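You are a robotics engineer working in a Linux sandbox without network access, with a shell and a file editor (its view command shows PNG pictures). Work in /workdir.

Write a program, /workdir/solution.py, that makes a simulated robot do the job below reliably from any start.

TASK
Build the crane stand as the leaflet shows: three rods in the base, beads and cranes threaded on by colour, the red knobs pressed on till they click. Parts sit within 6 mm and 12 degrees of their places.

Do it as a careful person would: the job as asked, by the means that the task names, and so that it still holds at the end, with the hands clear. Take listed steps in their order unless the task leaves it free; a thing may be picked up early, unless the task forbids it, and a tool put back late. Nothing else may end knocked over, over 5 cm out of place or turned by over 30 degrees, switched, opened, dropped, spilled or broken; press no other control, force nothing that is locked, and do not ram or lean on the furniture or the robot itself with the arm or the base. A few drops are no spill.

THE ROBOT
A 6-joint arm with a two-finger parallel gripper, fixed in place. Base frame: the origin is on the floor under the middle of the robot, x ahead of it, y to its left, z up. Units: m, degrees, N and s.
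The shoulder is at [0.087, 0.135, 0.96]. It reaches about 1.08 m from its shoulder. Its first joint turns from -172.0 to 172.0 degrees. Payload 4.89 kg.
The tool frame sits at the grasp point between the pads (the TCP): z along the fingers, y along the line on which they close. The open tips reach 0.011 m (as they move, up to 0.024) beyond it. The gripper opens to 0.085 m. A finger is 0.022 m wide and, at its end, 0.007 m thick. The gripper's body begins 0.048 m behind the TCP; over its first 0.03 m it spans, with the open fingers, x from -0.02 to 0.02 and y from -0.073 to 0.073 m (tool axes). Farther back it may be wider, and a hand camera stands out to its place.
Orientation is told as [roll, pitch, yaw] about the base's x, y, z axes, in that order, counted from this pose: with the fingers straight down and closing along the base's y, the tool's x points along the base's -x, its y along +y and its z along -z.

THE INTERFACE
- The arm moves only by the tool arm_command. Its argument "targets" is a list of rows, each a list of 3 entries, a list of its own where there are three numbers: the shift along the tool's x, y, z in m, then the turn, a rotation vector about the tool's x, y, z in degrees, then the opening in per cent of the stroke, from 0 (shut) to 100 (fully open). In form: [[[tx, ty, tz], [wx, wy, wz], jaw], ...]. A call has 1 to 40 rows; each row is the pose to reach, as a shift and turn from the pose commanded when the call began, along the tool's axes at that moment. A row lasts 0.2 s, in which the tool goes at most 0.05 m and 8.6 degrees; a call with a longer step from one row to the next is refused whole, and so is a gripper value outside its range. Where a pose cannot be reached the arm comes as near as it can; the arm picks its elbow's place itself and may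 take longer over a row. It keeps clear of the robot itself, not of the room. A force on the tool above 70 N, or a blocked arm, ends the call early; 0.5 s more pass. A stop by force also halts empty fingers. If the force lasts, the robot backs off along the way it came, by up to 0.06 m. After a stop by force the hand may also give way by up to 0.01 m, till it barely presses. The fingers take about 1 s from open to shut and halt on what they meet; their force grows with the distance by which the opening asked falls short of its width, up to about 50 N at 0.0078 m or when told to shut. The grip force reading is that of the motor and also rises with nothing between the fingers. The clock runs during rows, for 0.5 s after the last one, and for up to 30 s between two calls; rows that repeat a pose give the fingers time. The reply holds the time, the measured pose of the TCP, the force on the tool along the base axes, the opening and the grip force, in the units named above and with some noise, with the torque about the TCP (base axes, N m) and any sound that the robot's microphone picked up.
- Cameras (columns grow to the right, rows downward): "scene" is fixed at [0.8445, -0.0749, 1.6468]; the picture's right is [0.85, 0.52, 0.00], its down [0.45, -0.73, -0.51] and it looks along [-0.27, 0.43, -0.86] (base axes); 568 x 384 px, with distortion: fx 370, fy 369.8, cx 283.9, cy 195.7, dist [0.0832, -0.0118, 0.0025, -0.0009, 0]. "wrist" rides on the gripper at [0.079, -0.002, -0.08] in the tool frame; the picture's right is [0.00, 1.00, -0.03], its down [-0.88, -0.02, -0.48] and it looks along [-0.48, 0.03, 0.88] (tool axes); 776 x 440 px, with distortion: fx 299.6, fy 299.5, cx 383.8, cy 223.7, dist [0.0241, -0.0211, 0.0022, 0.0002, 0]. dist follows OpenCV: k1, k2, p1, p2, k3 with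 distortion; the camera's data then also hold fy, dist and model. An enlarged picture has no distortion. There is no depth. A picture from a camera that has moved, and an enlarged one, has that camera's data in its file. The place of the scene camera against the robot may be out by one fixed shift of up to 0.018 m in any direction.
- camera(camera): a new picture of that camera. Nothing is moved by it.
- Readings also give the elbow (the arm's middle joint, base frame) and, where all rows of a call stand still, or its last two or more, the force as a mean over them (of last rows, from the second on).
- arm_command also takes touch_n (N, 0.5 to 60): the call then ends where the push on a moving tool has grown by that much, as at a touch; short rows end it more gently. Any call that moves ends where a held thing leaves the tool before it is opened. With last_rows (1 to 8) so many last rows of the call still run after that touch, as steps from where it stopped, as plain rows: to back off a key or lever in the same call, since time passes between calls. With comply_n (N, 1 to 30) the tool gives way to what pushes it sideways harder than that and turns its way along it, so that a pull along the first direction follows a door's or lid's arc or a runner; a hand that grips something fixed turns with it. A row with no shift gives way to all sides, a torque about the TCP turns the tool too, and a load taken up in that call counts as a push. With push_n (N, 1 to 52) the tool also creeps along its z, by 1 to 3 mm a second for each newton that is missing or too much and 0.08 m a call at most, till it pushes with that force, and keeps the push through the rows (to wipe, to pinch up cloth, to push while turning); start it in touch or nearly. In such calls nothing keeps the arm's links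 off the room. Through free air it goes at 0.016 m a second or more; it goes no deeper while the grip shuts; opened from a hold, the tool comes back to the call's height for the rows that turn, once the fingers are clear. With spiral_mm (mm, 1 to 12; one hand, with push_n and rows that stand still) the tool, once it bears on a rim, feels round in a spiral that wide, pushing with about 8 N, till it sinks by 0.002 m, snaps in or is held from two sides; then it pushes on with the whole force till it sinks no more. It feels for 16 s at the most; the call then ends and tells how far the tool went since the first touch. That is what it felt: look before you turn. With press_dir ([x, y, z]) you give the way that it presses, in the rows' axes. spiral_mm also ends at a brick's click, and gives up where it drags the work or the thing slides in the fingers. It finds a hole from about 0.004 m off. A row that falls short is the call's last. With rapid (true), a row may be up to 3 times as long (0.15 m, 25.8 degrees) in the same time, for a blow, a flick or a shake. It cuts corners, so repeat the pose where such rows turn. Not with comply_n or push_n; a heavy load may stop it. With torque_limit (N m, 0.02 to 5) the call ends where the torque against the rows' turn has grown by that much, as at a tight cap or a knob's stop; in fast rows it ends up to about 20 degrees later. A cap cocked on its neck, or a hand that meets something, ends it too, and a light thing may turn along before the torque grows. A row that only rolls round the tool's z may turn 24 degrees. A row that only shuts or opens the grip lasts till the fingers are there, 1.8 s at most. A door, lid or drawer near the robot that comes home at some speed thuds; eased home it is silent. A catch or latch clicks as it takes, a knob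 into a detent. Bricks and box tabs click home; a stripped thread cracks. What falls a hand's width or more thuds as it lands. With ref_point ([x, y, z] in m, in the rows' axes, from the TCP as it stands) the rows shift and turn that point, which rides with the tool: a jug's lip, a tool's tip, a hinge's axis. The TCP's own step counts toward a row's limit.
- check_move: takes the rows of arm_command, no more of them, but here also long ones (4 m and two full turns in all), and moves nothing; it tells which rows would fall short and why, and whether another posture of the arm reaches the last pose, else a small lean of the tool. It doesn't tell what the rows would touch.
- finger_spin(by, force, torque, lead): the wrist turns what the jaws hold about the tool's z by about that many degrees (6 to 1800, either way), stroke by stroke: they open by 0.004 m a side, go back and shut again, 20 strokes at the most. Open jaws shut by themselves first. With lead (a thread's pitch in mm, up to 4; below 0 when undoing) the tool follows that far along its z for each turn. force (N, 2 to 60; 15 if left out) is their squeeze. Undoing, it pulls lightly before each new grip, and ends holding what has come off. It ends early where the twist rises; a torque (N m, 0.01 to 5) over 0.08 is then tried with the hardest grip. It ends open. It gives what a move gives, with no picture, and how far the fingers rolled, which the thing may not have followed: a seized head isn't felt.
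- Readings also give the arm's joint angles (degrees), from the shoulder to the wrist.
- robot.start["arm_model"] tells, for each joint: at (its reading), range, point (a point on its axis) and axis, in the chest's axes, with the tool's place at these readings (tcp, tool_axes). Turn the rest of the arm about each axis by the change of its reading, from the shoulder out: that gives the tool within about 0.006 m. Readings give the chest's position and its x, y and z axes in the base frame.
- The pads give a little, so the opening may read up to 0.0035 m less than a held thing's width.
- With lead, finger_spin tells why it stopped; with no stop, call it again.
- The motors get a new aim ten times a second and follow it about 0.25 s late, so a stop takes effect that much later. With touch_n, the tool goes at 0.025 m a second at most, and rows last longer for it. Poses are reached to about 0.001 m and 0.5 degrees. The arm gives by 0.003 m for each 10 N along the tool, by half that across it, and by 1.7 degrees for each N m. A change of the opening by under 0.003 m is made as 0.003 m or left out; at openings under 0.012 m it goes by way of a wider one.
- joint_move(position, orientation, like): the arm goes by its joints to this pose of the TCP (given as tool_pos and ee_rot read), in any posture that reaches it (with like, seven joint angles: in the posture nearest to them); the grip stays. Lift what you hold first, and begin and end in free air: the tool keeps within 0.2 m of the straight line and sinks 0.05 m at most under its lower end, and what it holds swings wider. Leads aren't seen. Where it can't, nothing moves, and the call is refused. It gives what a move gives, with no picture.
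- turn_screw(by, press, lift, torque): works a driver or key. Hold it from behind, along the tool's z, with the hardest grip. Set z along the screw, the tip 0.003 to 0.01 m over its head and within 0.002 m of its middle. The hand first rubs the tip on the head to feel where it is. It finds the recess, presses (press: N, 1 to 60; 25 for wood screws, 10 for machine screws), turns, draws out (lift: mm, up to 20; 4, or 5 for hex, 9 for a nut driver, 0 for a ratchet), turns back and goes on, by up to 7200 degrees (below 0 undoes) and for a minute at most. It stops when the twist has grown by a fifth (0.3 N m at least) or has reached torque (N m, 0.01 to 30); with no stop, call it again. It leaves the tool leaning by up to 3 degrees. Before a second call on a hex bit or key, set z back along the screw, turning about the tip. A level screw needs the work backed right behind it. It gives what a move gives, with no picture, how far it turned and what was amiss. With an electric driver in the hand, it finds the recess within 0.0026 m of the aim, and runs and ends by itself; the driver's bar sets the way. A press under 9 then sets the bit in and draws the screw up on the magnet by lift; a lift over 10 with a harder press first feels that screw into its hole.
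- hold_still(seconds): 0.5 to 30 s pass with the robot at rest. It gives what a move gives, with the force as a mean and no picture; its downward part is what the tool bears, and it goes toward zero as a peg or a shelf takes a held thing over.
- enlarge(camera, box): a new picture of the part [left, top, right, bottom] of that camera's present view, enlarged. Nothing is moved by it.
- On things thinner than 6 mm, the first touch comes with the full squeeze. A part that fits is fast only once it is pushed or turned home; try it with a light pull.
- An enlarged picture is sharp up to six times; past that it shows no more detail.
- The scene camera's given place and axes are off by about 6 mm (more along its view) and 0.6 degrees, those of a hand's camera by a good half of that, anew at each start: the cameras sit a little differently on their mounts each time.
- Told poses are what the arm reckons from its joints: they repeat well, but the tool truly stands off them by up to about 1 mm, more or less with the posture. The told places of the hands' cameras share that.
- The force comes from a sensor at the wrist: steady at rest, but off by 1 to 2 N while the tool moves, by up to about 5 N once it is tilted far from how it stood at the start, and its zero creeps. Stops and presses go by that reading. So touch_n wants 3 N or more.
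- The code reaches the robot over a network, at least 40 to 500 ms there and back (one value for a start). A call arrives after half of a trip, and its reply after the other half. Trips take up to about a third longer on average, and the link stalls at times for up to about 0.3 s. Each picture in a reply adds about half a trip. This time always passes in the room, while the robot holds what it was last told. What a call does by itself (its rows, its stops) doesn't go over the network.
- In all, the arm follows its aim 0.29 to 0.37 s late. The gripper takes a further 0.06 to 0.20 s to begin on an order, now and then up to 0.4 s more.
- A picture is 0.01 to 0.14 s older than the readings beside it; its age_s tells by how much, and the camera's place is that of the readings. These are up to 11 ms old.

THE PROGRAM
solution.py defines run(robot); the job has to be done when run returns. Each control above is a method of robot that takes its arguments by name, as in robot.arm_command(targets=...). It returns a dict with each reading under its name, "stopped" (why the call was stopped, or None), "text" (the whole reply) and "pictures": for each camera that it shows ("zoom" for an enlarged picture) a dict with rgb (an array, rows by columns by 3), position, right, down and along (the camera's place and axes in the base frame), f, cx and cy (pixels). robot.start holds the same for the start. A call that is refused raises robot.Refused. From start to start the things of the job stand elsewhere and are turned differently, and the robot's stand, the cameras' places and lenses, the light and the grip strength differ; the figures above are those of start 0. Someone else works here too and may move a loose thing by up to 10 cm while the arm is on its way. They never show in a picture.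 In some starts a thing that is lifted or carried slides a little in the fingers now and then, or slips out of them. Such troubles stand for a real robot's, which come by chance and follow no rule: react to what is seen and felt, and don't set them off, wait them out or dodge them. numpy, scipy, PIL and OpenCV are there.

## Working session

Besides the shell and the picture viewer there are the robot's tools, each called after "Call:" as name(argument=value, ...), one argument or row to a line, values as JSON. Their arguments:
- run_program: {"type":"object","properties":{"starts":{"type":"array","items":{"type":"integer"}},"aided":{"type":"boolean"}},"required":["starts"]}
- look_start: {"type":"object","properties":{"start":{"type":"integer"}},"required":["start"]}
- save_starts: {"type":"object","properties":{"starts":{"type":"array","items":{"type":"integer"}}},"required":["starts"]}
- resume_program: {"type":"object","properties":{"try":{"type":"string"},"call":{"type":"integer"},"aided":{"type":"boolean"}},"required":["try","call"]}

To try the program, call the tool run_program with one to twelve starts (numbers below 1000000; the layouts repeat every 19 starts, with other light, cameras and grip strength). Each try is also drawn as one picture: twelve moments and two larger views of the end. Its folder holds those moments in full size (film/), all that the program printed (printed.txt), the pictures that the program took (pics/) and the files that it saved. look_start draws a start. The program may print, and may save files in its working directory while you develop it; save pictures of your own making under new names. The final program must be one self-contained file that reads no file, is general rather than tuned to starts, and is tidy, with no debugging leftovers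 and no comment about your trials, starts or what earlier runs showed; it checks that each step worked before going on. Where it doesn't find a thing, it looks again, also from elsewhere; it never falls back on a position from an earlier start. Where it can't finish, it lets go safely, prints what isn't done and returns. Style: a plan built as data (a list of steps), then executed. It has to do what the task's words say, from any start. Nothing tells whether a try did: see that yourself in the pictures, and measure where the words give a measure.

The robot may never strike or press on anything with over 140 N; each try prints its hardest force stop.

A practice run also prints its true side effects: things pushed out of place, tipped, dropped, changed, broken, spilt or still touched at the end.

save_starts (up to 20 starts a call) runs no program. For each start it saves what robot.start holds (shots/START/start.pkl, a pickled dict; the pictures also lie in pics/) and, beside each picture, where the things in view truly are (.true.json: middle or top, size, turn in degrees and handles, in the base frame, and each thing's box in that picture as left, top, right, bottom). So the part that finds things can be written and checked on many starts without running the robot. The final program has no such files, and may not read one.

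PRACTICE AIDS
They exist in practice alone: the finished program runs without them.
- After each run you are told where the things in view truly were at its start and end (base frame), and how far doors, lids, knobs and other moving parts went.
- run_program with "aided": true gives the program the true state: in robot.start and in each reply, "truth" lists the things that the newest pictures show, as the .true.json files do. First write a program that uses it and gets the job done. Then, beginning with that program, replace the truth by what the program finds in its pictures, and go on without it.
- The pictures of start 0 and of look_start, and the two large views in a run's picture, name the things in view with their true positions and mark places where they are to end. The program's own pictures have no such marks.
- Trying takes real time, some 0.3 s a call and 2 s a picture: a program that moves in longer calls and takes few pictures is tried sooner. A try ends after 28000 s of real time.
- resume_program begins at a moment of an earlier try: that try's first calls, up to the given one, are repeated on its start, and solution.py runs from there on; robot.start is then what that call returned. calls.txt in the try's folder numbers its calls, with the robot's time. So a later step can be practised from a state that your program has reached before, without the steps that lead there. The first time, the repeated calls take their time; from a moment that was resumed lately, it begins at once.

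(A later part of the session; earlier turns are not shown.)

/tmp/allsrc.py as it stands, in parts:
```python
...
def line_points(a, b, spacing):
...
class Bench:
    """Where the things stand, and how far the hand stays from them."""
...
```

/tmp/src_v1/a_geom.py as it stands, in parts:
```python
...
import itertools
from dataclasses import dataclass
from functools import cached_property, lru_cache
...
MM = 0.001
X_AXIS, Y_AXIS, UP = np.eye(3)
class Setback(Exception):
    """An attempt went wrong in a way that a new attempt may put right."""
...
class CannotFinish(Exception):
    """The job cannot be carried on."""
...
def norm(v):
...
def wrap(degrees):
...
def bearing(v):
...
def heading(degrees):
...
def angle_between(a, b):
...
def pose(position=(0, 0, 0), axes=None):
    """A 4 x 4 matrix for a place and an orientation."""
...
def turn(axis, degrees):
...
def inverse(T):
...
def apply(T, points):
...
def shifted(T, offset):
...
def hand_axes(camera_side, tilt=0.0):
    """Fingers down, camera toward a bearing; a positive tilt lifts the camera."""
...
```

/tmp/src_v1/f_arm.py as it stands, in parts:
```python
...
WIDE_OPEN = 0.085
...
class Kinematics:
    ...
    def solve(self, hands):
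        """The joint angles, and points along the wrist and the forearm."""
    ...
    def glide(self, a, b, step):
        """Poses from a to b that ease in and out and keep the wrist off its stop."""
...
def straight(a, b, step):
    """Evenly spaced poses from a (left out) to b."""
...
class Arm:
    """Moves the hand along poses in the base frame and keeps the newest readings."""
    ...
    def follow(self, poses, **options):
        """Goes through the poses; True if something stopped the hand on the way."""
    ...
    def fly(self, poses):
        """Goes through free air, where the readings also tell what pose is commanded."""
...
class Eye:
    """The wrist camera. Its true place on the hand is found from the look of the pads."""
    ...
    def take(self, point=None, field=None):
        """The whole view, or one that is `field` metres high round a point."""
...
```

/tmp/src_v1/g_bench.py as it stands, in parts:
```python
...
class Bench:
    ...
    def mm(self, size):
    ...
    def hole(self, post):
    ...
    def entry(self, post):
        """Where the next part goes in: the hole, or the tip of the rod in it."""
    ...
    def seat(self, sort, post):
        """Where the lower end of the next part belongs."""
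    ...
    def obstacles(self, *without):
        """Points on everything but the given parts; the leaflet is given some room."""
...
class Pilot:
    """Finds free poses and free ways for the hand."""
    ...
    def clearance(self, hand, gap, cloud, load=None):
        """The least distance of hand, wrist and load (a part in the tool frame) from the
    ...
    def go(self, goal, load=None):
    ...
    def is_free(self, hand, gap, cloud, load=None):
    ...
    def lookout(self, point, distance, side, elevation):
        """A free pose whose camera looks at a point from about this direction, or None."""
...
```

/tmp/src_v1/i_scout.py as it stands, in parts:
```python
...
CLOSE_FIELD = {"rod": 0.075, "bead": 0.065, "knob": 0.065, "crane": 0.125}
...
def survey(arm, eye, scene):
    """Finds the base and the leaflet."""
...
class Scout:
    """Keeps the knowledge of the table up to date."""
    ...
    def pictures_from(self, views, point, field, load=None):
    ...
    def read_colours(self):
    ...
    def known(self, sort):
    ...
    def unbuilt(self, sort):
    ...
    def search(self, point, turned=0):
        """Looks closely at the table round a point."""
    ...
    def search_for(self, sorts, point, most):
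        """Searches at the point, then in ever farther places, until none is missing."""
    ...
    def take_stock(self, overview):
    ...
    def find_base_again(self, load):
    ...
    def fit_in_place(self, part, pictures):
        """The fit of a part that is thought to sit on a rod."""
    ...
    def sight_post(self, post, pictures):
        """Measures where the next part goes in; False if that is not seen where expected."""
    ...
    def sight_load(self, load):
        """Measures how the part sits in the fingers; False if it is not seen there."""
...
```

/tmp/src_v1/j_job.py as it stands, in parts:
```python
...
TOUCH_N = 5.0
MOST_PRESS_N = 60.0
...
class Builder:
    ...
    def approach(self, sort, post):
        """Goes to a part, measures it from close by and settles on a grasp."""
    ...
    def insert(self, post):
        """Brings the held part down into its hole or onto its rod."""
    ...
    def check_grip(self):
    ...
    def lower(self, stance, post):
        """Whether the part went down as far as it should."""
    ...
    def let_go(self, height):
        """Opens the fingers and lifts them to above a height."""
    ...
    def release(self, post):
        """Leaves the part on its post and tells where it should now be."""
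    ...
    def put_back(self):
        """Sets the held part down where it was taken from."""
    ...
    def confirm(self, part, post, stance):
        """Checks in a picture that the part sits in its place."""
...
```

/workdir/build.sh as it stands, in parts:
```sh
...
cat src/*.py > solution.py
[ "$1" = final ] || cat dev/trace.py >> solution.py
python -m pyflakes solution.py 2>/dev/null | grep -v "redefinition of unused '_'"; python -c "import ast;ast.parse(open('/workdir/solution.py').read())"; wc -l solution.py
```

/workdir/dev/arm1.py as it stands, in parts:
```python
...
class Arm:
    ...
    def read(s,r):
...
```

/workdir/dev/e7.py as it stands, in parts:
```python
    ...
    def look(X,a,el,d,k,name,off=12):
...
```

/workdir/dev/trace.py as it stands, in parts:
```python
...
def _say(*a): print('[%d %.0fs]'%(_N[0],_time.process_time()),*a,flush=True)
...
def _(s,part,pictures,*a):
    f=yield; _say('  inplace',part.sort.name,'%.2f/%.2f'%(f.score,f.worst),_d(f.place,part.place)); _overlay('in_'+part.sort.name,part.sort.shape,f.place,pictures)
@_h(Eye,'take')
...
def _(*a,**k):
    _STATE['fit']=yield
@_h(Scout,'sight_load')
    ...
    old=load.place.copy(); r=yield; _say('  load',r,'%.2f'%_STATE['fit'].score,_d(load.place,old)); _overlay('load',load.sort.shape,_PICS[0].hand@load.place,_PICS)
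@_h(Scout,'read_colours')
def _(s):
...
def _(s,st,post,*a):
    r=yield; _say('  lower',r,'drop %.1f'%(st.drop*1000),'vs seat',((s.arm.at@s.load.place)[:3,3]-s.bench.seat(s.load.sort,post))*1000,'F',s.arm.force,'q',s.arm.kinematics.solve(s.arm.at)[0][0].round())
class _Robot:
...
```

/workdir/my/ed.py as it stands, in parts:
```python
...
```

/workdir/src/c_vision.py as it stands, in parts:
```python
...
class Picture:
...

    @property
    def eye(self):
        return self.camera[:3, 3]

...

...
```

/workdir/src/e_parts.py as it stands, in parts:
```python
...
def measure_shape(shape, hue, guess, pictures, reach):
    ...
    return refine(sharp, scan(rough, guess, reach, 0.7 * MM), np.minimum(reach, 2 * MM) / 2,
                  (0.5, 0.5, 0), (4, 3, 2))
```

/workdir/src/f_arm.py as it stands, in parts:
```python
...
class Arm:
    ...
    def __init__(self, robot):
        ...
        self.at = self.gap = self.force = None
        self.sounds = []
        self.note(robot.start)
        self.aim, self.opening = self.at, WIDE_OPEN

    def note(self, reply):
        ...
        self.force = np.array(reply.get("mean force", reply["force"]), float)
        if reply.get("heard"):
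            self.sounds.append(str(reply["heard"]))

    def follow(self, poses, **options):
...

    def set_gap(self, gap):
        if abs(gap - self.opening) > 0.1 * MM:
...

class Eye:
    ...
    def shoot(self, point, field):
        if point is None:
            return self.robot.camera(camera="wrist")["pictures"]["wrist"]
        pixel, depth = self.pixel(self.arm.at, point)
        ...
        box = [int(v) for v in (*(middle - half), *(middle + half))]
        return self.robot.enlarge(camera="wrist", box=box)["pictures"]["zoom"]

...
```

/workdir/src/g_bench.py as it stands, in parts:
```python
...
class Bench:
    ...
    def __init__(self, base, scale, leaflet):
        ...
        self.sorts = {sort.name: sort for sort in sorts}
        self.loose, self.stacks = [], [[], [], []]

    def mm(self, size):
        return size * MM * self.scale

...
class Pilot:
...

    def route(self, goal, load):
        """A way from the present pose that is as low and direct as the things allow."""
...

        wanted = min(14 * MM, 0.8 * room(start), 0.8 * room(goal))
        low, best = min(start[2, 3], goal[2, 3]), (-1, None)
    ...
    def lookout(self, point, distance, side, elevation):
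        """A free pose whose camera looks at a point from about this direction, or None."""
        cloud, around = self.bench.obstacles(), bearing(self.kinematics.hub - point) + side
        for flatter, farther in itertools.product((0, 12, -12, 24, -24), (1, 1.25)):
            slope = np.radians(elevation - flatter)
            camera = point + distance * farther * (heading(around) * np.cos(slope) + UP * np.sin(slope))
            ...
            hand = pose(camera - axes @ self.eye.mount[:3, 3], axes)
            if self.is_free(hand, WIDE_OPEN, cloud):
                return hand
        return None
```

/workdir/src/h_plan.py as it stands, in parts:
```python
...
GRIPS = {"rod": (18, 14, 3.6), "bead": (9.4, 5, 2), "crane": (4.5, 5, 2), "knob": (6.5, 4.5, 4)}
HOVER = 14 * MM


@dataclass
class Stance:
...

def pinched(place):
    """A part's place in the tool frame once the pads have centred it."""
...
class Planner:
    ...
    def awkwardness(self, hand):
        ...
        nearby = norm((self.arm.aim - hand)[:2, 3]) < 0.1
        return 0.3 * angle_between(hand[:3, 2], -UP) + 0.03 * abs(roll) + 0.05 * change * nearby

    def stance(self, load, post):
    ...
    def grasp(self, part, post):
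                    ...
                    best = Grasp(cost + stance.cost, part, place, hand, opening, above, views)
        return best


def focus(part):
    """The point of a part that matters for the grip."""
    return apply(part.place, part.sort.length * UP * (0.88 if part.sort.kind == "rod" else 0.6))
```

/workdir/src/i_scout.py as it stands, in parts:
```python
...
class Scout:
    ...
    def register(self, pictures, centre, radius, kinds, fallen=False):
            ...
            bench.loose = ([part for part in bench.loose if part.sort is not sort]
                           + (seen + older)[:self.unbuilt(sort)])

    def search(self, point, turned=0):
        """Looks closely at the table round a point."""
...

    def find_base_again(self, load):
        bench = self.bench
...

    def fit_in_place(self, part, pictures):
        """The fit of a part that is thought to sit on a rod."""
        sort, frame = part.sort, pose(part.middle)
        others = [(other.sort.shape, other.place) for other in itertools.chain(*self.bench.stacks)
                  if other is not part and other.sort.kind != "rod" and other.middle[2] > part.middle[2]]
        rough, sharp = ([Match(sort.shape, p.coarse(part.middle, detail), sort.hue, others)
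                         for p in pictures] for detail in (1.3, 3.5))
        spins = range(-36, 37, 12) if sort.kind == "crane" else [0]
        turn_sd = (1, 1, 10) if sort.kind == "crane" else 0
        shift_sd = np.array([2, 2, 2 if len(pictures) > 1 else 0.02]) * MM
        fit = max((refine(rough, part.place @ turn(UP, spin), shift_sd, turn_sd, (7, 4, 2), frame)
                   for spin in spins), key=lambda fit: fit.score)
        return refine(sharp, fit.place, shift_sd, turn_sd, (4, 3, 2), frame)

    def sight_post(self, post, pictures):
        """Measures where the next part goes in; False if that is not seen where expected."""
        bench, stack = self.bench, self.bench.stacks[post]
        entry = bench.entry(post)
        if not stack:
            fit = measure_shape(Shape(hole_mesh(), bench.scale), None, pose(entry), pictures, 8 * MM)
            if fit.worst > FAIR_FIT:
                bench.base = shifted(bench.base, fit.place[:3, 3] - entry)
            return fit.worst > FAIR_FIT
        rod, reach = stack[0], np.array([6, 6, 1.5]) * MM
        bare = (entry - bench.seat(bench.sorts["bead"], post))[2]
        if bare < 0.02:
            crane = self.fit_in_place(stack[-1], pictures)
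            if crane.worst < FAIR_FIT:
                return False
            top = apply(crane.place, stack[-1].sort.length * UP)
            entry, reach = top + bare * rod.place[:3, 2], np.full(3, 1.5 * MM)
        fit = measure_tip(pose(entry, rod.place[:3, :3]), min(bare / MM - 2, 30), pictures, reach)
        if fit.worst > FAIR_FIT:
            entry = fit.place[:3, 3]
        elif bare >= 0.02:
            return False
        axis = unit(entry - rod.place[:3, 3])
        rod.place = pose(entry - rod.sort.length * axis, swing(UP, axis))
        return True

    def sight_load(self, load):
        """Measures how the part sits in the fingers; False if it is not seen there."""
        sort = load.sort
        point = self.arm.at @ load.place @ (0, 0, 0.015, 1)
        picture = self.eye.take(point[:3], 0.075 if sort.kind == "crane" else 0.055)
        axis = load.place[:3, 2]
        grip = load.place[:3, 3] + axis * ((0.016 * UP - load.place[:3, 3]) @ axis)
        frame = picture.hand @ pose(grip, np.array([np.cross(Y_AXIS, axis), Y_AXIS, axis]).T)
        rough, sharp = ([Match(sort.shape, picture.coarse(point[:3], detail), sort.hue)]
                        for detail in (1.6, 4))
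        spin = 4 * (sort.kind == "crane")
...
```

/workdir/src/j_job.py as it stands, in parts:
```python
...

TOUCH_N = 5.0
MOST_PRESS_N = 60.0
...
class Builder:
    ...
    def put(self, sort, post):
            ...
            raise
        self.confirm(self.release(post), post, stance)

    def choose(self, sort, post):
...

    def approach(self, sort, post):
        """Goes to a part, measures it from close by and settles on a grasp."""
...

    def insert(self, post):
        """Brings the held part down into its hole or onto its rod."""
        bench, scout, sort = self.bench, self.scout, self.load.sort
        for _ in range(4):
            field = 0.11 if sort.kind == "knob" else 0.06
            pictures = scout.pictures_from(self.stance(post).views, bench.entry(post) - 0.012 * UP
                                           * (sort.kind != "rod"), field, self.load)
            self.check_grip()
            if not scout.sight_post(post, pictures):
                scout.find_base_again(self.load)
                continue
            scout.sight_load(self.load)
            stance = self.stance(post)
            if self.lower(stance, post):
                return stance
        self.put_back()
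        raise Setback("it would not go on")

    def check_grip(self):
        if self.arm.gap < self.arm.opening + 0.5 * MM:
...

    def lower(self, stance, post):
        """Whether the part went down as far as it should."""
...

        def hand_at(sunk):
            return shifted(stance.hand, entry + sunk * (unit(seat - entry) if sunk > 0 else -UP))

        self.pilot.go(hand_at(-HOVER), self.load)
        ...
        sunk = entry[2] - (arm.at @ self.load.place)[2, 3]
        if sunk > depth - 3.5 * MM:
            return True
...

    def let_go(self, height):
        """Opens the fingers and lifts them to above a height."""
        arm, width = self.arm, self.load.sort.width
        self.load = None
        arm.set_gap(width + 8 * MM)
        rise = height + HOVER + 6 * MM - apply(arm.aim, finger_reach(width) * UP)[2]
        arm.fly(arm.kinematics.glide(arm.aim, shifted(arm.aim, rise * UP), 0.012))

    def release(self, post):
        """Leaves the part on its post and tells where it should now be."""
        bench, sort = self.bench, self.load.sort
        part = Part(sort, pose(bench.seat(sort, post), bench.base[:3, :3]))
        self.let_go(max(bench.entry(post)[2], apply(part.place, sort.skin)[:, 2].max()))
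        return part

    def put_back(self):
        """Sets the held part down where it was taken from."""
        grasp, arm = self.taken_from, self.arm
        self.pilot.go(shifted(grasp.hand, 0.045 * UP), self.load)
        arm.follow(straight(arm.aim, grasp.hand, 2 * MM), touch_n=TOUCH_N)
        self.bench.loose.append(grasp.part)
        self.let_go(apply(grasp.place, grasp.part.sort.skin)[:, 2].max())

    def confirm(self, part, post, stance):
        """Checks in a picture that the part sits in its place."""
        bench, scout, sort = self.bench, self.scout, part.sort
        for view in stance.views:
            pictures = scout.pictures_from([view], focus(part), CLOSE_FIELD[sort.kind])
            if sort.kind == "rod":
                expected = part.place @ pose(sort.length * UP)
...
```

```bash
cd /workdir && python - <<'E'
exec(open('/workdir/my/ed.py').read())
# ---- bench: fence
sub('g_bench.py','''        self.loose, self.stacks = [], [[], [], []]
''','''        self.loose, self.stacks = [], [[], [], []]
        self.extent = np.vstack([np.zeros(3), apply(base, self.base_shape.vertices),
                                 apply(leaflet, self.sheet.vertices)])
''')
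sub('g_bench.py','''    def route(self, goal, load):''','''    def overreach(self, hand):
        """How far hand and wrist stand out of the part of the room that is known to be free."""
        sides = heading(np.arange(0.0, 360, 15)).T
        points = np.vstack([apply(hand, self.eye.mount[:3, 3] * (0.5, 1, 1)), hand[:3, 3],
                            self.kinematics.solve(hand)[1][0, :3]])
        return max(((points @ sides).max(0) - (self.bench.extent @ sides).max(0)).max() - 0.06, 0)

    def route(self, goal, load):''')
sub('g_bench.py','''            if self.is_free(hand, WIDE_OPEN, cloud):
                return hand''','''            if self.is_free(hand, WIDE_OPEN, cloud) and not self.overreach(hand):
                return hand''')
sub('g_bench.py','''        cloud, around = self.bench.obstacles(), bearing(self.kinematics.hub - point) + side
        for flatter, farther in itertools.product((0, 12, -12, 24, -24), (1, 1.25)):
            slope = np.radians(elevation - flatter)''','''        cloud, homeward = self.bench.obstacles(), bearing(self.kinematics.hub - point)
        for aside, flatter, farther in itertools.product((0, 20, -20), (0, 12, -12, 24, -24), (1, 1.25)):
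            around, slope = homeward + side + aside, np.radians(elevation - flatter)''')
sub('g_bench.py','wanted = min(14 * MM,','wanted = min(20 * MM,')
# ---- planner
sub('h_plan.py','''HOVER = 14 * MM
''','''HOVER = 14 * MM
# Where the fingertips can push a crane round (mm; on the wings, tail and neck), and at what cost.
LIMBS = (((0, 40, 17), 0), ((0, -40, 17), 0), ((-31, 0, 26), 15), ((27, 0, 24), 15))
''')
sub('h_plan.py','''        return 0.3 * angle_between(hand[:3, 2], -UP) + 0.03 * abs(roll) + 0.05 * change * nearby
''','''        return (0.3 * angle_between(hand[:3, 2], -UP) + 0.03 * abs(roll) + 0.05 * change * nearby
                + 500 * self.pilot.overreach(hand))
''')
sub('h_plan.py','''        return best


def focus''','''        return best

    def press(self, knob):
        """The pose in which the shut fingertips rest on a knob, or None."""
        top, cloud = apply(knob.place, knob.sort.length * UP), self.bench.obstacles(knob)
        for tilt, side in itertools.product((0, -8, -16, -28), (0, 45, -45, 90, -90)):
            tips = pose(top, hand_axes(bearing(self.kinematics.hub - top) + side, tilt))
            hand = tips @ pose((-9 * MM * (tilt != 0), 0, -finger_reach(0)))
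            if all(self.pilot.is_free(shifted(hand, rise * UP), 0, cloud) for rise in (0, 0.03)):
                return hand
        return None

    def stroke(self, crane, angle):
        """Poses in which the shut fingers come in, push a crane round its rod by as much
        of an angle as there is room for, and leave; or None."""
        pilot, cloud, way = self.pilot, self.bench.obstacles(crane), np.sign(angle)
        own, best = apply(crane.place, crane.sort.shape.surface(MM)), (np.inf, None)

        def carried(hand, degrees):
            return crane.place @ turn(UP, way * degrees) @ hand

        for (spot, cost), lean, swerve, roll in itertools.product(
                LIMBS, (20, 40, 60), (0, 30, -30), (90, -90)):
            spot = self.bench.mm(np.array(spot))
            hand = (pose(spot) @ turn(UP, bearing(spot) + swerve) @ turn(Y_AXIS, lean)
                    @ pose(axes=hand_axes(roll)) @ pose(-finger_reach(0) * UP))
            touch = next((a for a in range(0, -50, -1)
                          if pilot.clearance(carried(hand, a), 0, own) > 0), 0)
            first = carried(hand, touch - 10)
            poses = [first @ pose(-back * UP) for back in np.linspace(0.05, 0, 9)]
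            poses += [carried(hand, a) for a in np.linspace(touch - 8, touch + abs(angle), 24)]
            poses = list(itertools.takewhile(
                lambda T: self.kinematics.reaches(T) and pilot.clearance(T, 0, cloud) > 5 * MM, poses))
            short = (33 - len(poses)) / 23 * (abs(angle) + 8)
            if not touch or short > abs(angle) - 3 or pilot.clearance(first, 0, own) < 2 * MM:
                continue
            last = carried(hand, touch + abs(angle) - short - 8)
            poses += [last @ pose(-back * UP) for back in np.linspace(0, 0.05, 9)]
            cost += short + abs(swerve) / 2 + self.awkwardness(first)
            if cost < best[0] and self.kinematics.reaches(poses):
                best = cost, poses
        return best[1]


def focus''')
# ---- scout
sub('i_scout.py','''                           + (seen + older)[:self.unbuilt(sort)])
''','''                           + (seen + older)[:self.unbuilt(sort)])
        bench.extent = np.vstack([bench.extent] + [part.middle for part in bench.loose])
''')
between('i_scout.py','    def fit_in_place','    def sight_post','''    def fit_in_place(self, part, pictures):
        """The fit of a part that is thought to sit on a rod, turned any way."""
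        sort, frame = part.sort, pose(part.middle)
        others = [(other.sort.shape, other.place) for other in itertools.chain(*self.bench.stacks)
                  if other is not part and other.sort.kind != "rod" and other.middle[2] > part.middle[2]]
        rough, sharp = ([Match(sort.shape, p.coarse(part.middle, detail), sort.hue, others)
                         for p in pictures] for detail in (1.3, 3.5))
        spins, turn_sd = (range(0, 180, 12), (1, 1, 10)) if sort.kind == "crane" else ([0], 0)
        shift_sd = np.array([2, 2, 2 if len(pictures) > 1 else 0.02]) * MM
        fit = max((refine(rough, part.place @ turn(UP, spin), shift_sd, turn_sd, (7, 4, 2), frame)
                   for spin in spins), key=lambda fit: fit.evidence)
        ways = sort.lookalikes if sort.kind == "crane" else [pose()]
        fit = max((refine(sharp, fit.place @ way, shift_sd, turn_sd, (4, 3, 2), frame) for way in ways),
                  key=lambda fit: fit.evidence)
        if fit.score < GOOD_FIT or norm((fit.place - part.place)[:3, 3]) > 6 * MM:
            return None
        part.place = pose(part.place[:3, 3]) @ turn(UP, bearing(fit.place[:3, 0]))
        return fit

    def view_posts(self, posts, sides, elevation):
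        """For each of these posts, pictures from the front of the stand."""
        bench, shots = self.bench, []
        points = [bench.hole(post) + bench.mm(75) * UP for post in posts]
        middle = np.mean(points, 0)
        front = wrap(bearing(-bench.base[:3, 1]) - bearing(self.arm.kinematics.hub - middle))
        for side in sides:
            view = self.pilot.lookout(middle, 0.28, front + side, elevation)
            if view is not None:
                self.pilot.go(view)
                shots.append([self.eye.take(point, 0.17) for point in points])
        return [[row[k] for row in shots] for k in range(len(posts))]

    def sees_in_place(self, part, pictures):
        if part.sort.kind != "rod":
            return self.fit_in_place(part, pictures) is not None
        tip = part.place @ pose(part.sort.length * UP)
        fit = measure_tip(tip, 30, pictures, np.array([5, 5, 0]) * MM)
        return fit.score > FAIR_FIT

    def sight_cranes(self, elevation):
        """For each crane on the stand, the turn that would make it face as the leaflet shows."""
        bench, turns = self.bench, {}
        for stack, pictures in zip(bench.stacks, self.view_posts(range(3), (-22, 22), elevation)):
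            for crane in [part for part in stack[::-1] if part.sort.kind == "crane"]:
                if not self.sees_in_place(crane, pictures):
                    self.find_base_again()
                    raise Setback(f"the {crane.sort.name} is not seen in its place")
                turns[crane] = wrap(bearing(bench.base[:3, 0]) - bearing(crane.place[:3, 0]))
        return turns

''')
sub('i_scout.py','def find_base_again(self, load):','def find_base_again(self, load=None):')
sub('i_scout.py','''            if crane.worst < FAIR_FIT:
''','''            if crane is None:
''')
between('i_scout.py','    def sight_load',None,'''    def sight_load(self, load):
        """Measures how the part sits in the fingers, where it may have slid."""
        sort = load.sort
        heights = (0.015, sort.length - 0.012) if sort.kind == "rod" else (0.015,)
        pictures = [self.eye.take(apply(self.arm.at @ load.place, height * UP),
                                  0.075 if sort.kind in ("rod", "crane") else 0.055) for height in heights]
        load.place = fit_in_hand(load, [picture.in_tool_frame() for picture in pictures])


''')
sub('c_vision.py','''    @property
    def eye(self):''','''    def in_tool_frame(self):
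        shot = {"rgb": self.rgb, "f": self.f, "cx": self.centre[0], "cy": self.centre[1]}
        return Picture(shot, inverse(self.hand) @ self.camera, pose(), self.gap, self.cast)

    @property
    def eye(self):''')
sub('e_parts.py','''                  (0.5, 0.5, 0), (4, 3, 2))

''','''                  (0.5, 0.5, 0), (4, 3, 2))


def fit_in_hand(load, pictures):
    """The place of a held part: as it was gripped, unless it has clearly slid along the pads."""
    sort, axis = load.sort, load.place[:3, 2]
    grip = load.place[:3, 3] + axis * ((0.016 * UP - load.place[:3, 3]) @ axis)
    frame = pose(grip, np.array([np.cross(Y_AXIS, axis), Y_AXIS, axis]).T)
    rough, sharp = ([Match(sort.shape, picture.coarse(load.middle, detail), sort.hue) for picture in pictures]
                    for detail in (1.6, 4))
    spin = 4 * (sort.kind == "crane")

    def fitted(guess, slide):
        for matches, reaches in ((rough, (6, 4, 2)), (sharp, (4, 3, 2))):
            fit = refine(matches, guess, (slide, 0.05 * MM, slide), (0.2, 2, spin), reaches, frame)
            guess = fit.place
        return fit

    kept, slid = fitted(load.place, 0.05 * MM), []
    pitches = range(-10, 11, 2) if sort.kind == "rod" else (-14, 0, 14)
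    for pitch, twist in itertools.product(pitches, {-5 * spin, 0, 5 * spin}):
        guess = frame @ turn(Y_AXIS, pitch) @ turn(UP, twist) @ inverse(frame) @ load.place
        slid.append(fitted(scan(rough, guess, (0, 0, 10 * MM), MM), 0.3 * MM))
    slid = max(slid, key=lambda fit: fit.evidence)
    fit = slid if slid.score > kept.score + 0.12 else kept
    return fit.place if fit.score > FAIR_FIT else load.place

''')
# ---- arm: sounds in every reply
sub('f_arm.py','''        if reply.get("heard"):
            self.sounds.append(str(reply["heard"]))
''','''        self.listen(reply)

    def listen(self, reply):
        self.clicks += any(word in str(reply.get("heard")) for word in ("snap", "click"))
        return reply
''')
sub('f_arm.py','        self.sounds = []\n','        self.clicks = 0\n')
sub('f_arm.py','return self.robot.camera(camera="wrist")["pictures"]["wrist"]','return self.arm.listen(self.robot.camera(camera="wrist"))["pictures"]["wrist"]')
sub('f_arm.py','return self.robot.enlarge(camera="wrist", box=box)["pictures"]["zoom"]','return self.arm.listen(self.robot.enlarge(camera="wrist", box=box))["pictures"]["zoom"]')
# ---- job
between('j_job.py','TOUCH_N = 5.0','    def approach','''TOUCH_N, LEAST_PRESS_N, MOST_PRESS_N = 5.0, 12.0, 62.0
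STRAIGHT_ENOUGH = 5.0
ATTEMPTS = 8
POST_NAMES = ("left", "middle", "right")
# Where a part is tried that does not go on at once (mm, along and across the pads), look by look.
FEELERS = ([(0, 0)], [(0, 0), (2.5, 0), (-2.5, 0)], [(0, 0), (0, 2.5), (0, -2.5), (4, 0), (-4, 0)])


@dataclass(frozen=True)
class Step:
    action: str
    part: str
    post: int = None

    def __str__(self):
        where = "" if self.post is None else f" ({POST_NAMES[self.post]})"
        return f"{self.action} the {self.part}{where}"


def make_plan(colours):
    """The leaflet's steps: rods, beads, lower cranes, beads, upper cranes, knobs."""
    cranes = [f"{colour} crane" for colour in colours]
    layers = [["rod"] * 3, ["bead"] * 3, cranes[:3], ["bead"] * 3, cranes[3:]]
    plan = [Step("put", part, post) for layer in layers for post, part in enumerate(layer)]
    plan += [Step(action, "knob", post) for post in range(3) for action in ("put", "press")]
    return plan + [Step("straighten", "cranes")]


class Builder:
    """Carries out the steps of the plan."""

    def __init__(self, pilot):
        self.pilot, self.bench, self.arm = pilot, pilot.bench, pilot.arm
        self.scout, self.planner = Scout(pilot), Planner(pilot)
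        self.load = self.taken_from = None
        self.attempt = self.clicks_before = 0
        self.doubts = []

    def do(self, step):
        action = {"put": self.put, "press": self.press, "straighten": self.straighten}[step.action]
        for self.attempt in range(ATTEMPTS):
            try:
                return action(step)
            except Setback as setback:
                print(f"{step}: {setback}")
        raise CannotFinish(f"gave up on: {step}")

    def put(self, step):
        sort, post = self.bench.sorts[step.part], step.post
        try:
            if self.load is None:
                self.take(self.approach(sort, post))
            views = self.insert(post).views[:1]
            self.release(post)
        except Slipped:
            self.load, views = None, []
            if norm((self.arm.at[:3, 3] - self.bench.entry(post))[:2]) > 0.04:
                self.scout.search_for([sort], self.arm.at[:3, 3], 4)
                raise
        self.confirm(sort, post, views)

    def choose(self, sort, post):
        """The grasp of the handiest part of this sort; one that has fallen comes first."""
        if not self.scout.known(sort):
            self.scout.search_for([sort], self.arm.at[:3, 3], 15)
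        parts = self.scout.known(sort)
        if not parts:
            raise CannotFinish(f"no {sort.name} is to be seen")
        grasps = [grasp for part in parts if (grasp := self.planner.grasp(part, post))]
        if not grasps:
            self.scout.search(parts[0].middle)
            raise Setback("the hand cannot get at it")
        return min(grasps, key=lambda grasp: (grasp.part.upright or self.attempt > 3, grasp.cost))

''')
between('j_job.py','    def insert','    def check_grip','''    def insert(self, post):
        """Brings the held part down into its hole or onto its rod."""
        bench, scout, kind = self.bench, self.scout, self.load.sort.kind
        for feelers in FEELERS[:1] + FEELERS:
            target = bench.entry(post) - (0 if kind == "rod" else 0.012) * UP
            pictures = scout.pictures_from(self.stance(post).views, target,
                                           0.11 if kind == "knob" else 0.06, self.load)
            self.check_grip()
            if not scout.sight_post(post, pictures):
                scout.find_base_again(self.load)
                continue
            scout.sight_load(self.load)
            stance, self.clicks_before = self.stance(post), self.arm.clicks
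            if any(self.lower(stance, post, feeler) for feeler in feelers):
                return stance
        self.put_back()
        raise Setback("it would not go on")

''')
sub('j_job.py','def lower(self, stance, post):','def lower(self, stance, post, feeler):')
sub('j_job.py','''
        def hand_at(sunk):
            return shifted(stance.hand, entry + sunk''','''        across = stance.hand[:3, 1]
        aside = np.dot(feeler, [np.cross(across, UP), across]) * MM

        def hand_at(sunk):
            return shifted(stance.hand, entry + aside + sunk''')
sub('j_job.py','if sunk > depth - 3.5 * MM:','if sunk > min(depth - 3.5 * MM, 12 * MM):')
between('j_job.py','    def release','    def put_back','''    def release(self, post):
        """Leaves the part on its post."""
        top = apply(self.arm.at @ self.load.place, self.load.sort.skin)[:, 2].max()
        self.let_go(max(self.bench.entry(post)[2], top))

''')
between('j_job.py','    def confirm',None,'''    def confirm(self, sort, post, views):
        """Checks that the part sits in its place: from close by, else from the front."""
        bench, scout = self.bench, self.scout
        part = Part(sort, pose(bench.seat(sort, post), bench.base[:3, :3]))
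        if (scout.sees_in_place(part, scout.pictures_from(views, focus(part), CLOSE_FIELD[sort.kind]))
                or any(scout.sees_in_place(part, scout.view_posts([post], sides, elevation)[0])
                       for sides, elevation in (((-20, 20), 45), ((40, -40), 30)))):
            bench.stacks[post].append(part)
            return
        scout.search_for([sort], part.middle, 3)
        raise Setback("it is not seen in its place")

    def press(self, step):
        """Pushes the knob down with the shut fingertips until it has clicked."""
        arm, hand = self.arm, self.planner.press(self.bench.stacks[step.post][-1])
        if hand is None:
            raise CannotFinish("the hand cannot get at the knob")
        arm.set_gap(0)
        self.pilot.go(shifted(hand, HOVER * UP))
        arm.follow(straight(arm.aim, shifted(hand, 3 * MM * UP), 4 * MM))
        unloaded, push = arm.force[2], 0.0
        while (push < (LEAST_PRESS_N if arm.clicks > self.clicks_before else MOST_PRESS_N)
               and (hand - arm.at)[2, 3] < 9 * MM):
            goal = shifted(arm.aim, (hand - arm.at)[:3, 3] * (0.8, 0.8, 0) - 2.5 * MM * UP)
            if arm.follow(straight(arm.aim, goal, 1.3 * MM) + [goal] * 2):
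                break
            push = abs(arm.force[2] - unloaded)
        arm.follow(straight(arm.aim, hand, 3 * MM))
        arm.fly(straight(arm.aim, shifted(hand, 0.03 * UP), 8 * MM))
        if arm.clicks > self.clicks_before:
            return
        if push < LEAST_PRESS_N:
            self.scout.find_base_again()
        if push < MOST_PRESS_N or self.attempt == 0:
            raise Setback("no click was heard")
        self.doubts.append(f"no click was heard from the {POST_NAMES[step.post]} knob")

    def straighten(self, step):
        """Pushes round every crane that has turned on its rod, until all are seen straight."""
        for _ in range(8):
            turns = self.scout.sight_cranes(elevation=(40, 50, 30)[self.attempt % 3])
            crane = max(turns, key=lambda crane: abs(turns[crane]))
            if abs(turns[crane]) < STRAIGHT_ENOUGH:
                return
            poses = self.planner.stroke(crane, turns[crane])
            if poses is None:
                raise Setback(f"the hand cannot get at the {crane.sort.name}")
            self.arm.set_gap(0)
            self.pilot.go(poses[0])
            if self.arm.follow(poses, touch_n=TOUCH_N):
                self.arm.back_off()
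        raise Setback(f"the {step.part} are still askew")


def run(robot):
    arm = Arm(robot)
    eye = Eye(robot, arm)
    builder, to_do = None, ["everything"]
    try:
        bench, overview = survey(arm, eye, robot.start["pictures"]["scene"])
        builder = Builder(Pilot(arm, eye, bench))
        to_do = make_plan(builder.scout.read_colours())
        builder.scout.take_stock(overview)
        while to_do:
            builder.do(to_do[0])
            to_do.pop(0)
        print(", but ".join(["The crane stand is built"] + builder.doubts) + ".")
    except (CannotFinish, Setback, robot.Refused) as trouble:
        print(f"Stopped: {trouble}. Not done: {'; '.join(map(str, to_do))}.")
        if builder and builder.load:
            builder.put_back()
        arm.back_off()
''')
between('j_job.py','    def put_back','    def confirm','''    def put_back(self):
        """Sets the held part down where it was taken from, or else on what is below it."""
        grasp, arm = self.taken_from, self.arm
        try:
            self.pilot.go(shifted(grasp.hand, 0.045 * UP), self.load)
            self.bench.loose.append(grasp.part)
        except Setback as setback:
            print(f"putting back the {grasp.part.sort.name}: {setback}")
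        with suppress(Slipped):
            arm.follow(straight(arm.aim, shifted(arm.aim, (grasp.hand - arm.aim)[2, 3] * UP), 2 * MM),
                       touch_n=TOUCH_N)
        self.let_go(self.bench.table)

''')
between('j_job.py','    def let_go','    def put_back','''    def let_go(self, height):
        """Opens the fingers and lifts them to above the part and above a height."""
        arm, load = self.arm, self.load
        height = max(height, apply(arm.at @ load.place, load.sort.skin)[:, 2].max())
        self.load = None
        arm.set_gap(load.sort.width + 8 * MM)
        rise = height + HOVER + 6 * MM - apply(arm.aim, finger_reach(load.sort.width) * UP)[2]
        arm.fly(arm.kinematics.glide(arm.aim, shifted(arm.aim, rise * UP), 0.012))

''')
sub('j_job.py','            self.release(post)\n','            self.let_go(self.bench.entry(post)[2])\n')
sub('a_geom.py','from dataclasses','from contextlib import suppress\nfrom dataclasses')
sub('f_arm.py','''    def set_gap(self, gap):''','''    def back_off(self):
        self.follow(straight(self.aim, self.aim @ pose(-0.05 * UP), 0.01))

    def set_gap(self, gap):''')
# ---- trace
sub('dev/trace.py','''    f=yield; _say('  inplace',part.sort.name,'%.2f/%.2f'%(f.score,f.worst),_d(f.place,part.place)); _overlay('in_'+part.sort.name,part.sort.shape,f.place,pictures)''',
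'''    old=part.place; r=yield; f=r or _STATE['fit']; _say('  inplace',part.sort.name,r is not None,'%.2f/%.2f'%(f.score,f.worst),_d(f.place,old)); _overlay('in_'+part.sort.name,part.sort.shape,f.place,pictures)''')
between('dev/trace.py',"    _STATE['fit']=yield","@_h(Scout,'read_colours')",'''    _STATE['fit']=yield; _STATE.setdefault('all',[]).append(_STATE['fit'])
@_h(globals(),'fit_in_hand')
def _(load,pictures):
    _STATE['all']=[]; r=yield; F=_STATE['all'][1::2]; b=max(F[1:],key=lambda f:f.evidence)
    _say('  load','SLID' if r is b.place else 'kept' if r is F[0].place else 'NONE',load.sort.name,'%.2f'%F[0].score,_d(F[0].place,load.place),'| %.2f'%b.score,_d(b.place,load.place)); _overlay('load',load.sort.shape,r,pictures)
@_h(Planner,'stroke')
def _(s,crane,angle):
    r=yield; _say('  stroke',crane.sort.name,'%.1f'%angle,r and (len(r),s.kinematics.solve(r[8])[0][0].round()))
''')
sub('dev/trace.py',"_say('  lower',r,","_say('  lower',r,a[0],")
E
./build.sh
```

```text
1990 solution.py
```

```bash
cd /workdir && ls runs; python - <<'E'
import json
for n in (0,1,2,11):
    T=json.load(open(f'/workdir/shots/{n}/pics/000_scene.true.json'))['things']
    print(n,[(t['name'],t['centre'],t['size'],t['yaw'],t['tilt']) for t in T if not any(k in t['name'] for k in('small','bead','rod','knob'))])
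E
cat my/t_base.py | head -30
```

```text
002_start14
003_start14
004_start14
005_start14
006_start14
007_start14
008_start14
010_start13
011_start0
011_start12
011_start16
011_start2
011_start4
011_start6
011_start7
011_start9
012_start0
013_start0
0 [('slate crane base', [0.603, 0.394, 0.754], [0.316, 0.074, 0.028], -49.0, 0)]
1 [('slate crane base', [0.569, 0.378, 0.748], [0.31, 0.073, 0.027], 129.0, 0)]
2 [('slate crane base', [0.595, 0.422, 0.762], [0.295, 0.069, 0.026], 63.0, 0)]
11 [('slate crane base', [0.618, 0.526, 0.747], [0.295, 0.069, 0.026], -152.0, 0)]
from common import *
ims=[];leafs=[];out={}
for run in sorted(glob.glob('/workdir/runs/011_*')):
    n=int(run.split('start')[1]); get=calibrated(run); P=get('over')
    tb=[t for t in truth(n) if 'base' in t['name']][0]
    c=P[2].eye+0.25*unit((P[2].eye-[0.06,0,0])*[1,1,0])
    t=time.time(); h=rough_level(P,c); t1=time.time()-t
    f=find_base(P,np.r_[c[:2],h+0.011],0.45); t2=time.time()-t
    print(n,round(f.score,2),round(f.scale,4),round(tb['size'][0]/.3,3),(f.place[:3,3]-[*tb['centre'][:2],tb['foot_top_z'][1]])*1000,round(wrap(2*(bearing(f.place[:3,0])-tb['yaw']))/2,1),round(t2,1),P[0].cast)
    table=f.place[2,3]-0.0266*f.scale
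    F=find_leaflet(get('over','leaf'),table)
    p=get('leafz')[0]; F2,col=read_leaflet(p,F,0.28); print('   ',col,read_leaflet(get('leaf')[0],F,0.28)[1]==col,round(time.time()-t,1))
    g=apply(F2,level_grid(np.array([-0.08,0,0]),0.19,0.0005)[::-1][280:-300])
    im=sample(p.rgb,p.project(g))[:,:,::-1].copy()
    for x,y in DRAWN_CRANES: cv2.rectangle(im,(int((x+270-4.5)*2),int(100-y*2-7)),(int((x+270+4.5)*2),int(100-y*2+7)),(255,255,0),1)
    leafs.append(im); out[n]=(f,table,F2)
grid(leafs,2,k=1); pickle.dump({k:(v[0].place,v[0].scale,v[1],v[2]) for k,v in out.items()},open('/tmp/surv.pkl','wb'))
```

```bash
cd /workdir && cat >> my/common.py <<'E'
def mock(n):
    """pilot on the true layout n (leaflet placed as in a surveyed layout)"""
    S=pickle.load(open('/tmp/surv.pkl','rb')); st=pickle.load(open(f'/workdir/shots/{n}/start.pkl','rb'))
    class R: start=st
    arm=Arm(R); eye=Eye(R,arm); T=truth(n); tb=[t for t in T if 'base' in t['name']][0]
    base=pose([*tb['centre'][:2],tb['foot_top_z'][1]])@turn(UP,tb['yaw'])
    if base[:3,1]@base[:3,3]<0: base=base@turn(UP,180)
    b0,_,_,l0=S.get(n,S[0])
    if b0[:3,0]@l0[:3,0]<0: b0=b0@turn(UP,180)
    bench=Bench(base,tb['size'][0]/.3,l0 if n in S else base@inverse(b0)@l0)
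    bench.extent=np.vstack([bench.extent]+[t['centre'] for t in T])
    return Pilot(arm,eye,bench),T
def build(bench,upto=6):
    for post in range(3):
        for nm in ['rod','bead','red crane','bead','blue crane','knob'][:upto]:
            s=bench.sorts[nm]; bench.stacks[post].append(Part(s,pose(bench.seat(s,post),bench.base[:3,:3])))
E
cat > my/t3.py <<'E'
exec(open('/workdir/my/common.py').read())
S=pickle.load(open('/tmp/surv.pkl','rb'))
for n,(b,s,t,l) in S.items():
    if b[:3,0]@l[:3,0]<0: b=b@turn(UP,180)
    r=inverse(b)@l; print(n,r[:3,3]*1000,bearing(r[:3,0]).round(),angle_between(r[:3,2],UP).round(), wrap(bearing(b[:3,1])-bearing(b[:3,3])).round())
for n in (0,11,2):
    pilot,T=mock(n); build(pilot.bench); pl=Planner(pilot); t=time.time()
    for post in range(3):
        for k in (2,4):
            c=pilot.bench.stacks[post][k]; p0=c.place; out=[]
            for a in (8,-20,60,-95,170):
                c.place=p0@turn(UP,-a); P=pl.stroke(c,a)
                if P is None: out.append('%d:None'%a); continue
                try: pilot.arm.gap=0; pilot.route(P[0],None); ok=''
                except Setback: ok='NOWAY'
                out.append('%d:%d/%d%s'%(a,len(P)-18,angle_between(P[0][:3,2],-UP),ok))
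            c.place=p0; print(n,post,k,out)
    print(time.time()-t)
E
python my/t3.py
```

```text
0 [ 94.34 266.2   17.42] 9.0 58.0 8.0
12 [-49.18 283.69  16.22] 40.0 60.0 -31.0
16 [ 240.38 -178.84   18.83] -83.0 58.0 98.0
2 [-169.53  170.54   18.63] 55.0 59.0 -63.0
4 [293.35 -17.31  28.18] -55.0 61.0 75.0
6 [198.26 240.84  24.63] -17.0 58.0 29.0
7 [ 298.79 -169.8    16.62] -79.0 59.0 102.0
9 [295.65   6.33  20.22] -62.0 59.0 68.0
0 0 2 ['8:20/39', '-20:24/39', '60:24/59', '-95:24/59', '170:14/59']
0 0 4 ['8:24/19', '-20:24/20', '60:24/19', '-95:24/19', '170:24/19']
0 1 2 ['8:None', '-20:24/59', '60:None', '-95:None', '170:3/59']
0 1 4 ['8:24/19', '-20:24/20', '60:24/19', '-95:24/19', '170:23/19']
0 2 2 ['8:24/60', '-20:24/59', '60:14/59', '-95:13/59', '170:11/59']
0 2 4 ['8:24/19', '-20:24/20', '60:24/19', '-95:24/19', '170:24/20']
162.25835156440735
11 0 2 ['8:21/40', '-20:18/59', '60:7/59', '-95:8/59', '170:10/59']
11 0 4 ['8:24/19', '-20:24/19', '60:24/19', '-95:24/20', '170:24/19']
11 1 2 ['8:21/40', '-20:None', '60:None', '-95:None', '170:8/59']
11 1 4 ['8:24/19', '-20:24/19', '60:24/20', '-95:24/20', '170:14/19']
11 2 2 ['8:21/40', '-20:None', '60:None', '-95:None', '170:5/59']
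11 2 4 ['8:24/19', '-20:24/19', '60:23/19', '-95:10/19', '170:7/20']
143.03415489196777
2 0 2 ['8:24/59', '-20:24/59', '60:None', '-95:None', '170:9/59']
2 0 4 ['8:24/19', '-20:24/20', '60:24/19', '-95:24/19', '170:13/19']
2 1 2 ['8:21/39', '-20:24/59', '60:None', '-95:4/39', '170:9/59']
2 1 4 ['8:24/19', '-20:24/20', '60:24/19', '-95:24/19', '170:14/19']
2 2 2 ['8:21/40', '-20:22/40', '60:24/59', '-95:12/59', '170:7/59']
2 2 4 ['8:24/19', '-20:24/20', '60:24/20', '-95:24/20', '170:24/19']
143.58555150032043
```

```bash
cd /workdir && python - <<'E'
exec(open('/workdir/my/ed.py').read())
between('h_plan.py','    def stroke','def focus','''    def stroke(self, crane, angle):
        """Poses in which the shut fingers come in, push a crane round its rod by as much
        of an angle as there is room for, and leave; or None."""
        pilot, cloud, best = self.pilot, self.bench.obstacles(crane), (np.inf, None)
        own = apply(crane.place, crane.sort.shape.surface(MM))

        def carried(hand, degrees, back=0.0):
            return crane.place @ turn(UP, np.sign(angle) * degrees) @ hand @ pose(-back * UP)

        def is_free(hand):
            return self.kinematics.reaches(hand) and pilot.clearance(hand, 0, cloud) > 4 * MM

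        options = [(cost + self.awkwardness(carried(hand, 0)), hand)
                   for cost, hand in pushing_hands(self.bench.scale)]
        for cost, hand in sorted(options, key=lambda option: option[0]):
            if cost > best[0] or not self.kinematics.reaches(carried(hand, -25)):
                continue
            touch = next((a for a in range(0, -50, -1) if pilot.clearance(carried(hand, a), 0, own) > 0), 0)
            backs = np.linspace(0.05, 0, 9)
            poses = [carried(hand, touch - 8, back) for back in backs]
            if not touch or pilot.clearance(poses[-1], 0, own) < 2 * MM or not all(map(is_free, poses)):
                continue
            turns = list(itertools.takewhile(lambda a: is_free(carried(hand, touch + a)),
                                             line_points([-6], [abs(angle)], 2.5)[:, 0]))
            if turns and turns[-1] > 3:
                poses += [carried(hand, touch + a) for a in turns + turns[-1:] * 2]
                poses += [carried(hand, touch + turns[-1] - 8, back) for back in [0, *backs[::-1]]]
                if cost + abs(angle) - turns[-1] < best[0] and self.kinematics.reaches(poses):
                    best = cost + abs(angle) - turns[-1], poses
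        return best[1]


''')
between('h_plan.py','# Where the fingertips can push','\n\n@dataclass\nclass Stance','')
sub('h_plan.py','''def pinched(place):''','''def pushing_hands(scale):
    """(cost, the hand's pose on a crane) with the shut fingertips at a wing, the tail or the neck.
    The narrow sides of the pads push most exactly."""
    limbs = (((0, 42, 18), 0), ((0, -42, 18), 0), ((-31, 0, 26), 15), ((27, 0, 24), 15))
    for (spot, cost), lean, swerve, roll in itertools.product(
            limbs, (20, 45, 60, 72), (0, 30, -30, 60, -60), (90, -90, 0, 180)):
        tips = pose(np.array(spot) * MM * scale) @ turn(UP, bearing(np.array(spot)) + swerve) @ turn(Y_AXIS, lean)
        yield (cost + abs(swerve) / 3 + 20 * (roll % 180 == 0),
               tips @ pose(axes=hand_axes(roll)) @ pose(-finger_reach(0) * UP))


def pinched(place):''')
sub('i_scout.py','''        front = wrap(bearing(-bench.base[:3, 1]) - bearing(self.arm.kinematics.hub - middle))
''','''        front = wrap(2 * (bearing(bench.base[:3, 1]) - bearing(self.arm.kinematics.hub - middle))) / 2
''')
sub('i_scout.py','lookout(middle, 0.28, front + side, elevation)','lookout(middle, 0.28, np.clip(front, -65, 65) + side, elevation)')
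sub('i_scout.py','pictures from the front of the stand','pictures from the nearer long side of the stand')
between('j_job.py','def make_plan','class Builder','''def make_plan(colours):
    """The leaflet's steps: rods, beads, lower cranes, beads, upper cranes, knobs."""
    def layer(parts):
        return [Step("put", part, post) for post, part in enumerate(parts)]

    cranes, straighten = [f"{colour} crane" for colour in colours], Step("straighten", "cranes")
    knobs = [Step(action, "knob", post) for post in range(3) for action in ("put", "press")]
    return [*layer(["rod"] * 3), *layer(["bead"] * 3), *layer(cranes[:3]), *layer(["bead"] * 3),
            straighten, *layer(cranes[3:]), *knobs, straighten]


''')
E
python - <<'E'
s=open('/workdir/my/t3.py').read()
s=s[:s.index('S=pickle')]+s[s.index('for n in (0,11,2)'):]
s=s.replace('(0,11,2)','(0,11,7)').replace('for k in (2,4)','for k in (2,)').replace("len(P)-18","(len(P)-22)*2.45-6")
s+='''
for n in range(19):
    pilot,T=mock(n); build(pilot.bench); b=pilot.bench; middle=b.hole(1)+.075*UP
    front = wrap(2 * (bearing(b.base[:3, 1]) - bearing(pilot.kinematics.hub - middle))) / 2
    V=[pilot.lookout(middle,.28,np.clip(front,-65,65)+s,40) for s in(-22,22)]
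    f=lambda V,p:[None if v is None else (round(wrap(bearing((v@pilot.eye.mount)[:3,3]-p)-bearing(pilot.kinematics.hub-p))),round(90-angle_between((v@pilot.eye.mount)[:3,3]-p,UP))) for v in V]
    o=[f(V,middle)]
    for k in('bead','small'):
        c=np.mean([t['centre'] for t in T if k in t['name']],0); o.append(f([pilot.lookout(c,.4,s,e) for s,e in((-40, 62), (0, 72), (40, 62))],c))
    print(n,round(front),o,[Planner(pilot).press(s[-1]) is not None for s in b.stacks])
'''
open('/workdir/my/t3.py','w').write(s)
E
python my/t3.py
```

```text
0 0 2 ['8:8/45', '-20:20/45', '60:60/59', '-95:94/59', '170:143/45']
0 1 2 ['8:8/59', '-20:18/59', '60:35/45', '-95:57/59', '170:60/45']
0 2 2 ['8:8/59', '-20:20/45', '60:60/59', '-95:82/19', '170:136/59']
113.6214325428009
11 0 2 ['8:8/45', '-20:20/45', '60:60/45', '-95:94/45', '170:167/45']
11 1 2 ['8:8/59', '-20:16/59', '60:45/59', '-95:47/59', '170:43/59']
11 2 2 ['8:8/59', '-20:8/45', '60:28/59', '-95:6/45', '170:20/59']
102.05542588233948
7 0 2 ['8:8/45', '-20:11/45', '60:60/19', '-95:82/19', '170:38/45']
7 1 2 ['8:8/45', '-20:20/59', '60:47/72', '-95:62/72', '170:74/59']
7 2 2 ['8:8/45', '-20:20/72', '60:47/19', '-95:82/19', '170:74/59']
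120.88927817344666
0 5 [[(-17, 40), (27, 40)], [(-40, 62), (0, 72), (40, 62)], [(-40, 62), (0, 72), (40, 62)]] [True, True, True]
1 2 [[(-20, 40), (24, 40)], [(-40, 62), (0, 72), (40, 62)], [(-40, 62), (0, 72), (40, 62)]] [True, True, True]
2 -65 [[(-87, 40), (-43, 40)], [(-40, 62), (0, 72), (40, 62)], [(-40, 62), (0, 72), (40, 62)]] [True, True, True]
3 6 [[(-16, 40), (28, 40)], [(-40, 62), (0, 72), (40, 62)], [(-40, 62), (0, 72), (40, 62)]] [True, True, True]
4 70 [[(43, 40), (87, 40)], [(-40, 62), (0, 72), (40, 62)], [(-40, 62), (0, 72), (40, 62)]] [True, True, True]
5 -26 [[(-48, 40), (-4, 40)], [(-40, 62), (0, 72), (40, 62)], [(-40, 62), (0, 72), (40, 62)]] [True, True, True]
6 26 [[(4, 40), (48, 40)], [(-40, 62), (0, 72), (40, 62)], [(-40, 62), (0, 72), (40, 62)]] [True, True, True]
7 -82 [[(-87, 40), (-43, 40)], [(-40, 62), (0, 72), (40, 62)], [(-40, 62), (0, 72), (40, 62)]] [True, True, True]
8 9 [[(-13, 40), (31, 40)], [(-40, 62), (0, 72), (40, 62)], [(-40, 62), (0, 72), (40, 62)]] [True, True, True]
9 66 [[(43, 40), (87, 40)], [(-40, 62), (0, 72), (40, 62)], [(-40, 62), (0, 72), (40, 62)]] [True, True, True]
10 -27 [[(-49, 40), (-5, 40)], [(-40, 62), (0, 72), (40, 62)], [(-40, 62), (0, 72), (40, 62)]] [True, True, True]
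11 75 [[(43, 40), (87, 40)], [(-40, 62), (0, 72), (40, 62)], [(-40, 62), (0, 72), (40, 62)]] [True, True, True]
12 -34 [[(-56, 40), (-12, 40)], [(-40, 62), (0, 72), (40, 62)], [(-40, 62), (0, 72), (40, 62)]] [True, True, True]
13 79 [[(43, 40), (87, 40)], [(-40, 62), (0, 72), (40, 62)], [(-40, 62), (0, 72), (40, 62)]] [True, True, True]
14 -14 [[(-36, 40), (8, 40)], [(-40, 62), (0, 72), (40, 62)], [(-40, 62), (0, 72), (40, 62)]] [True, True, True]
15 -83 [[(-87, 40), (-43, 40)], [(-40, 62), (0, 72), (40, 62)], [(-40, 62), (0, 72), (40, 62)]] [True, True, True]
16 -86 [[(-87, 40), (-43, 40)], [(-40, 62), (0, 72), (40, 62)], [(-40, 62), (0, 72), (40, 62)]] [True, True, True]
17 27 [[(5, 40), (49, 40)], [(-40, 62), (0, 72), (40, 62)], [(-40, 62), (0, 72), (40, 62)]] [True, True, True]
18 -34 [[(-56, 40), (-12, 40)], [(-40, 62), (0, 72), (40, 62)], [(-40, 62), (0, 72), (40, 62)]] [True, True, True]
```

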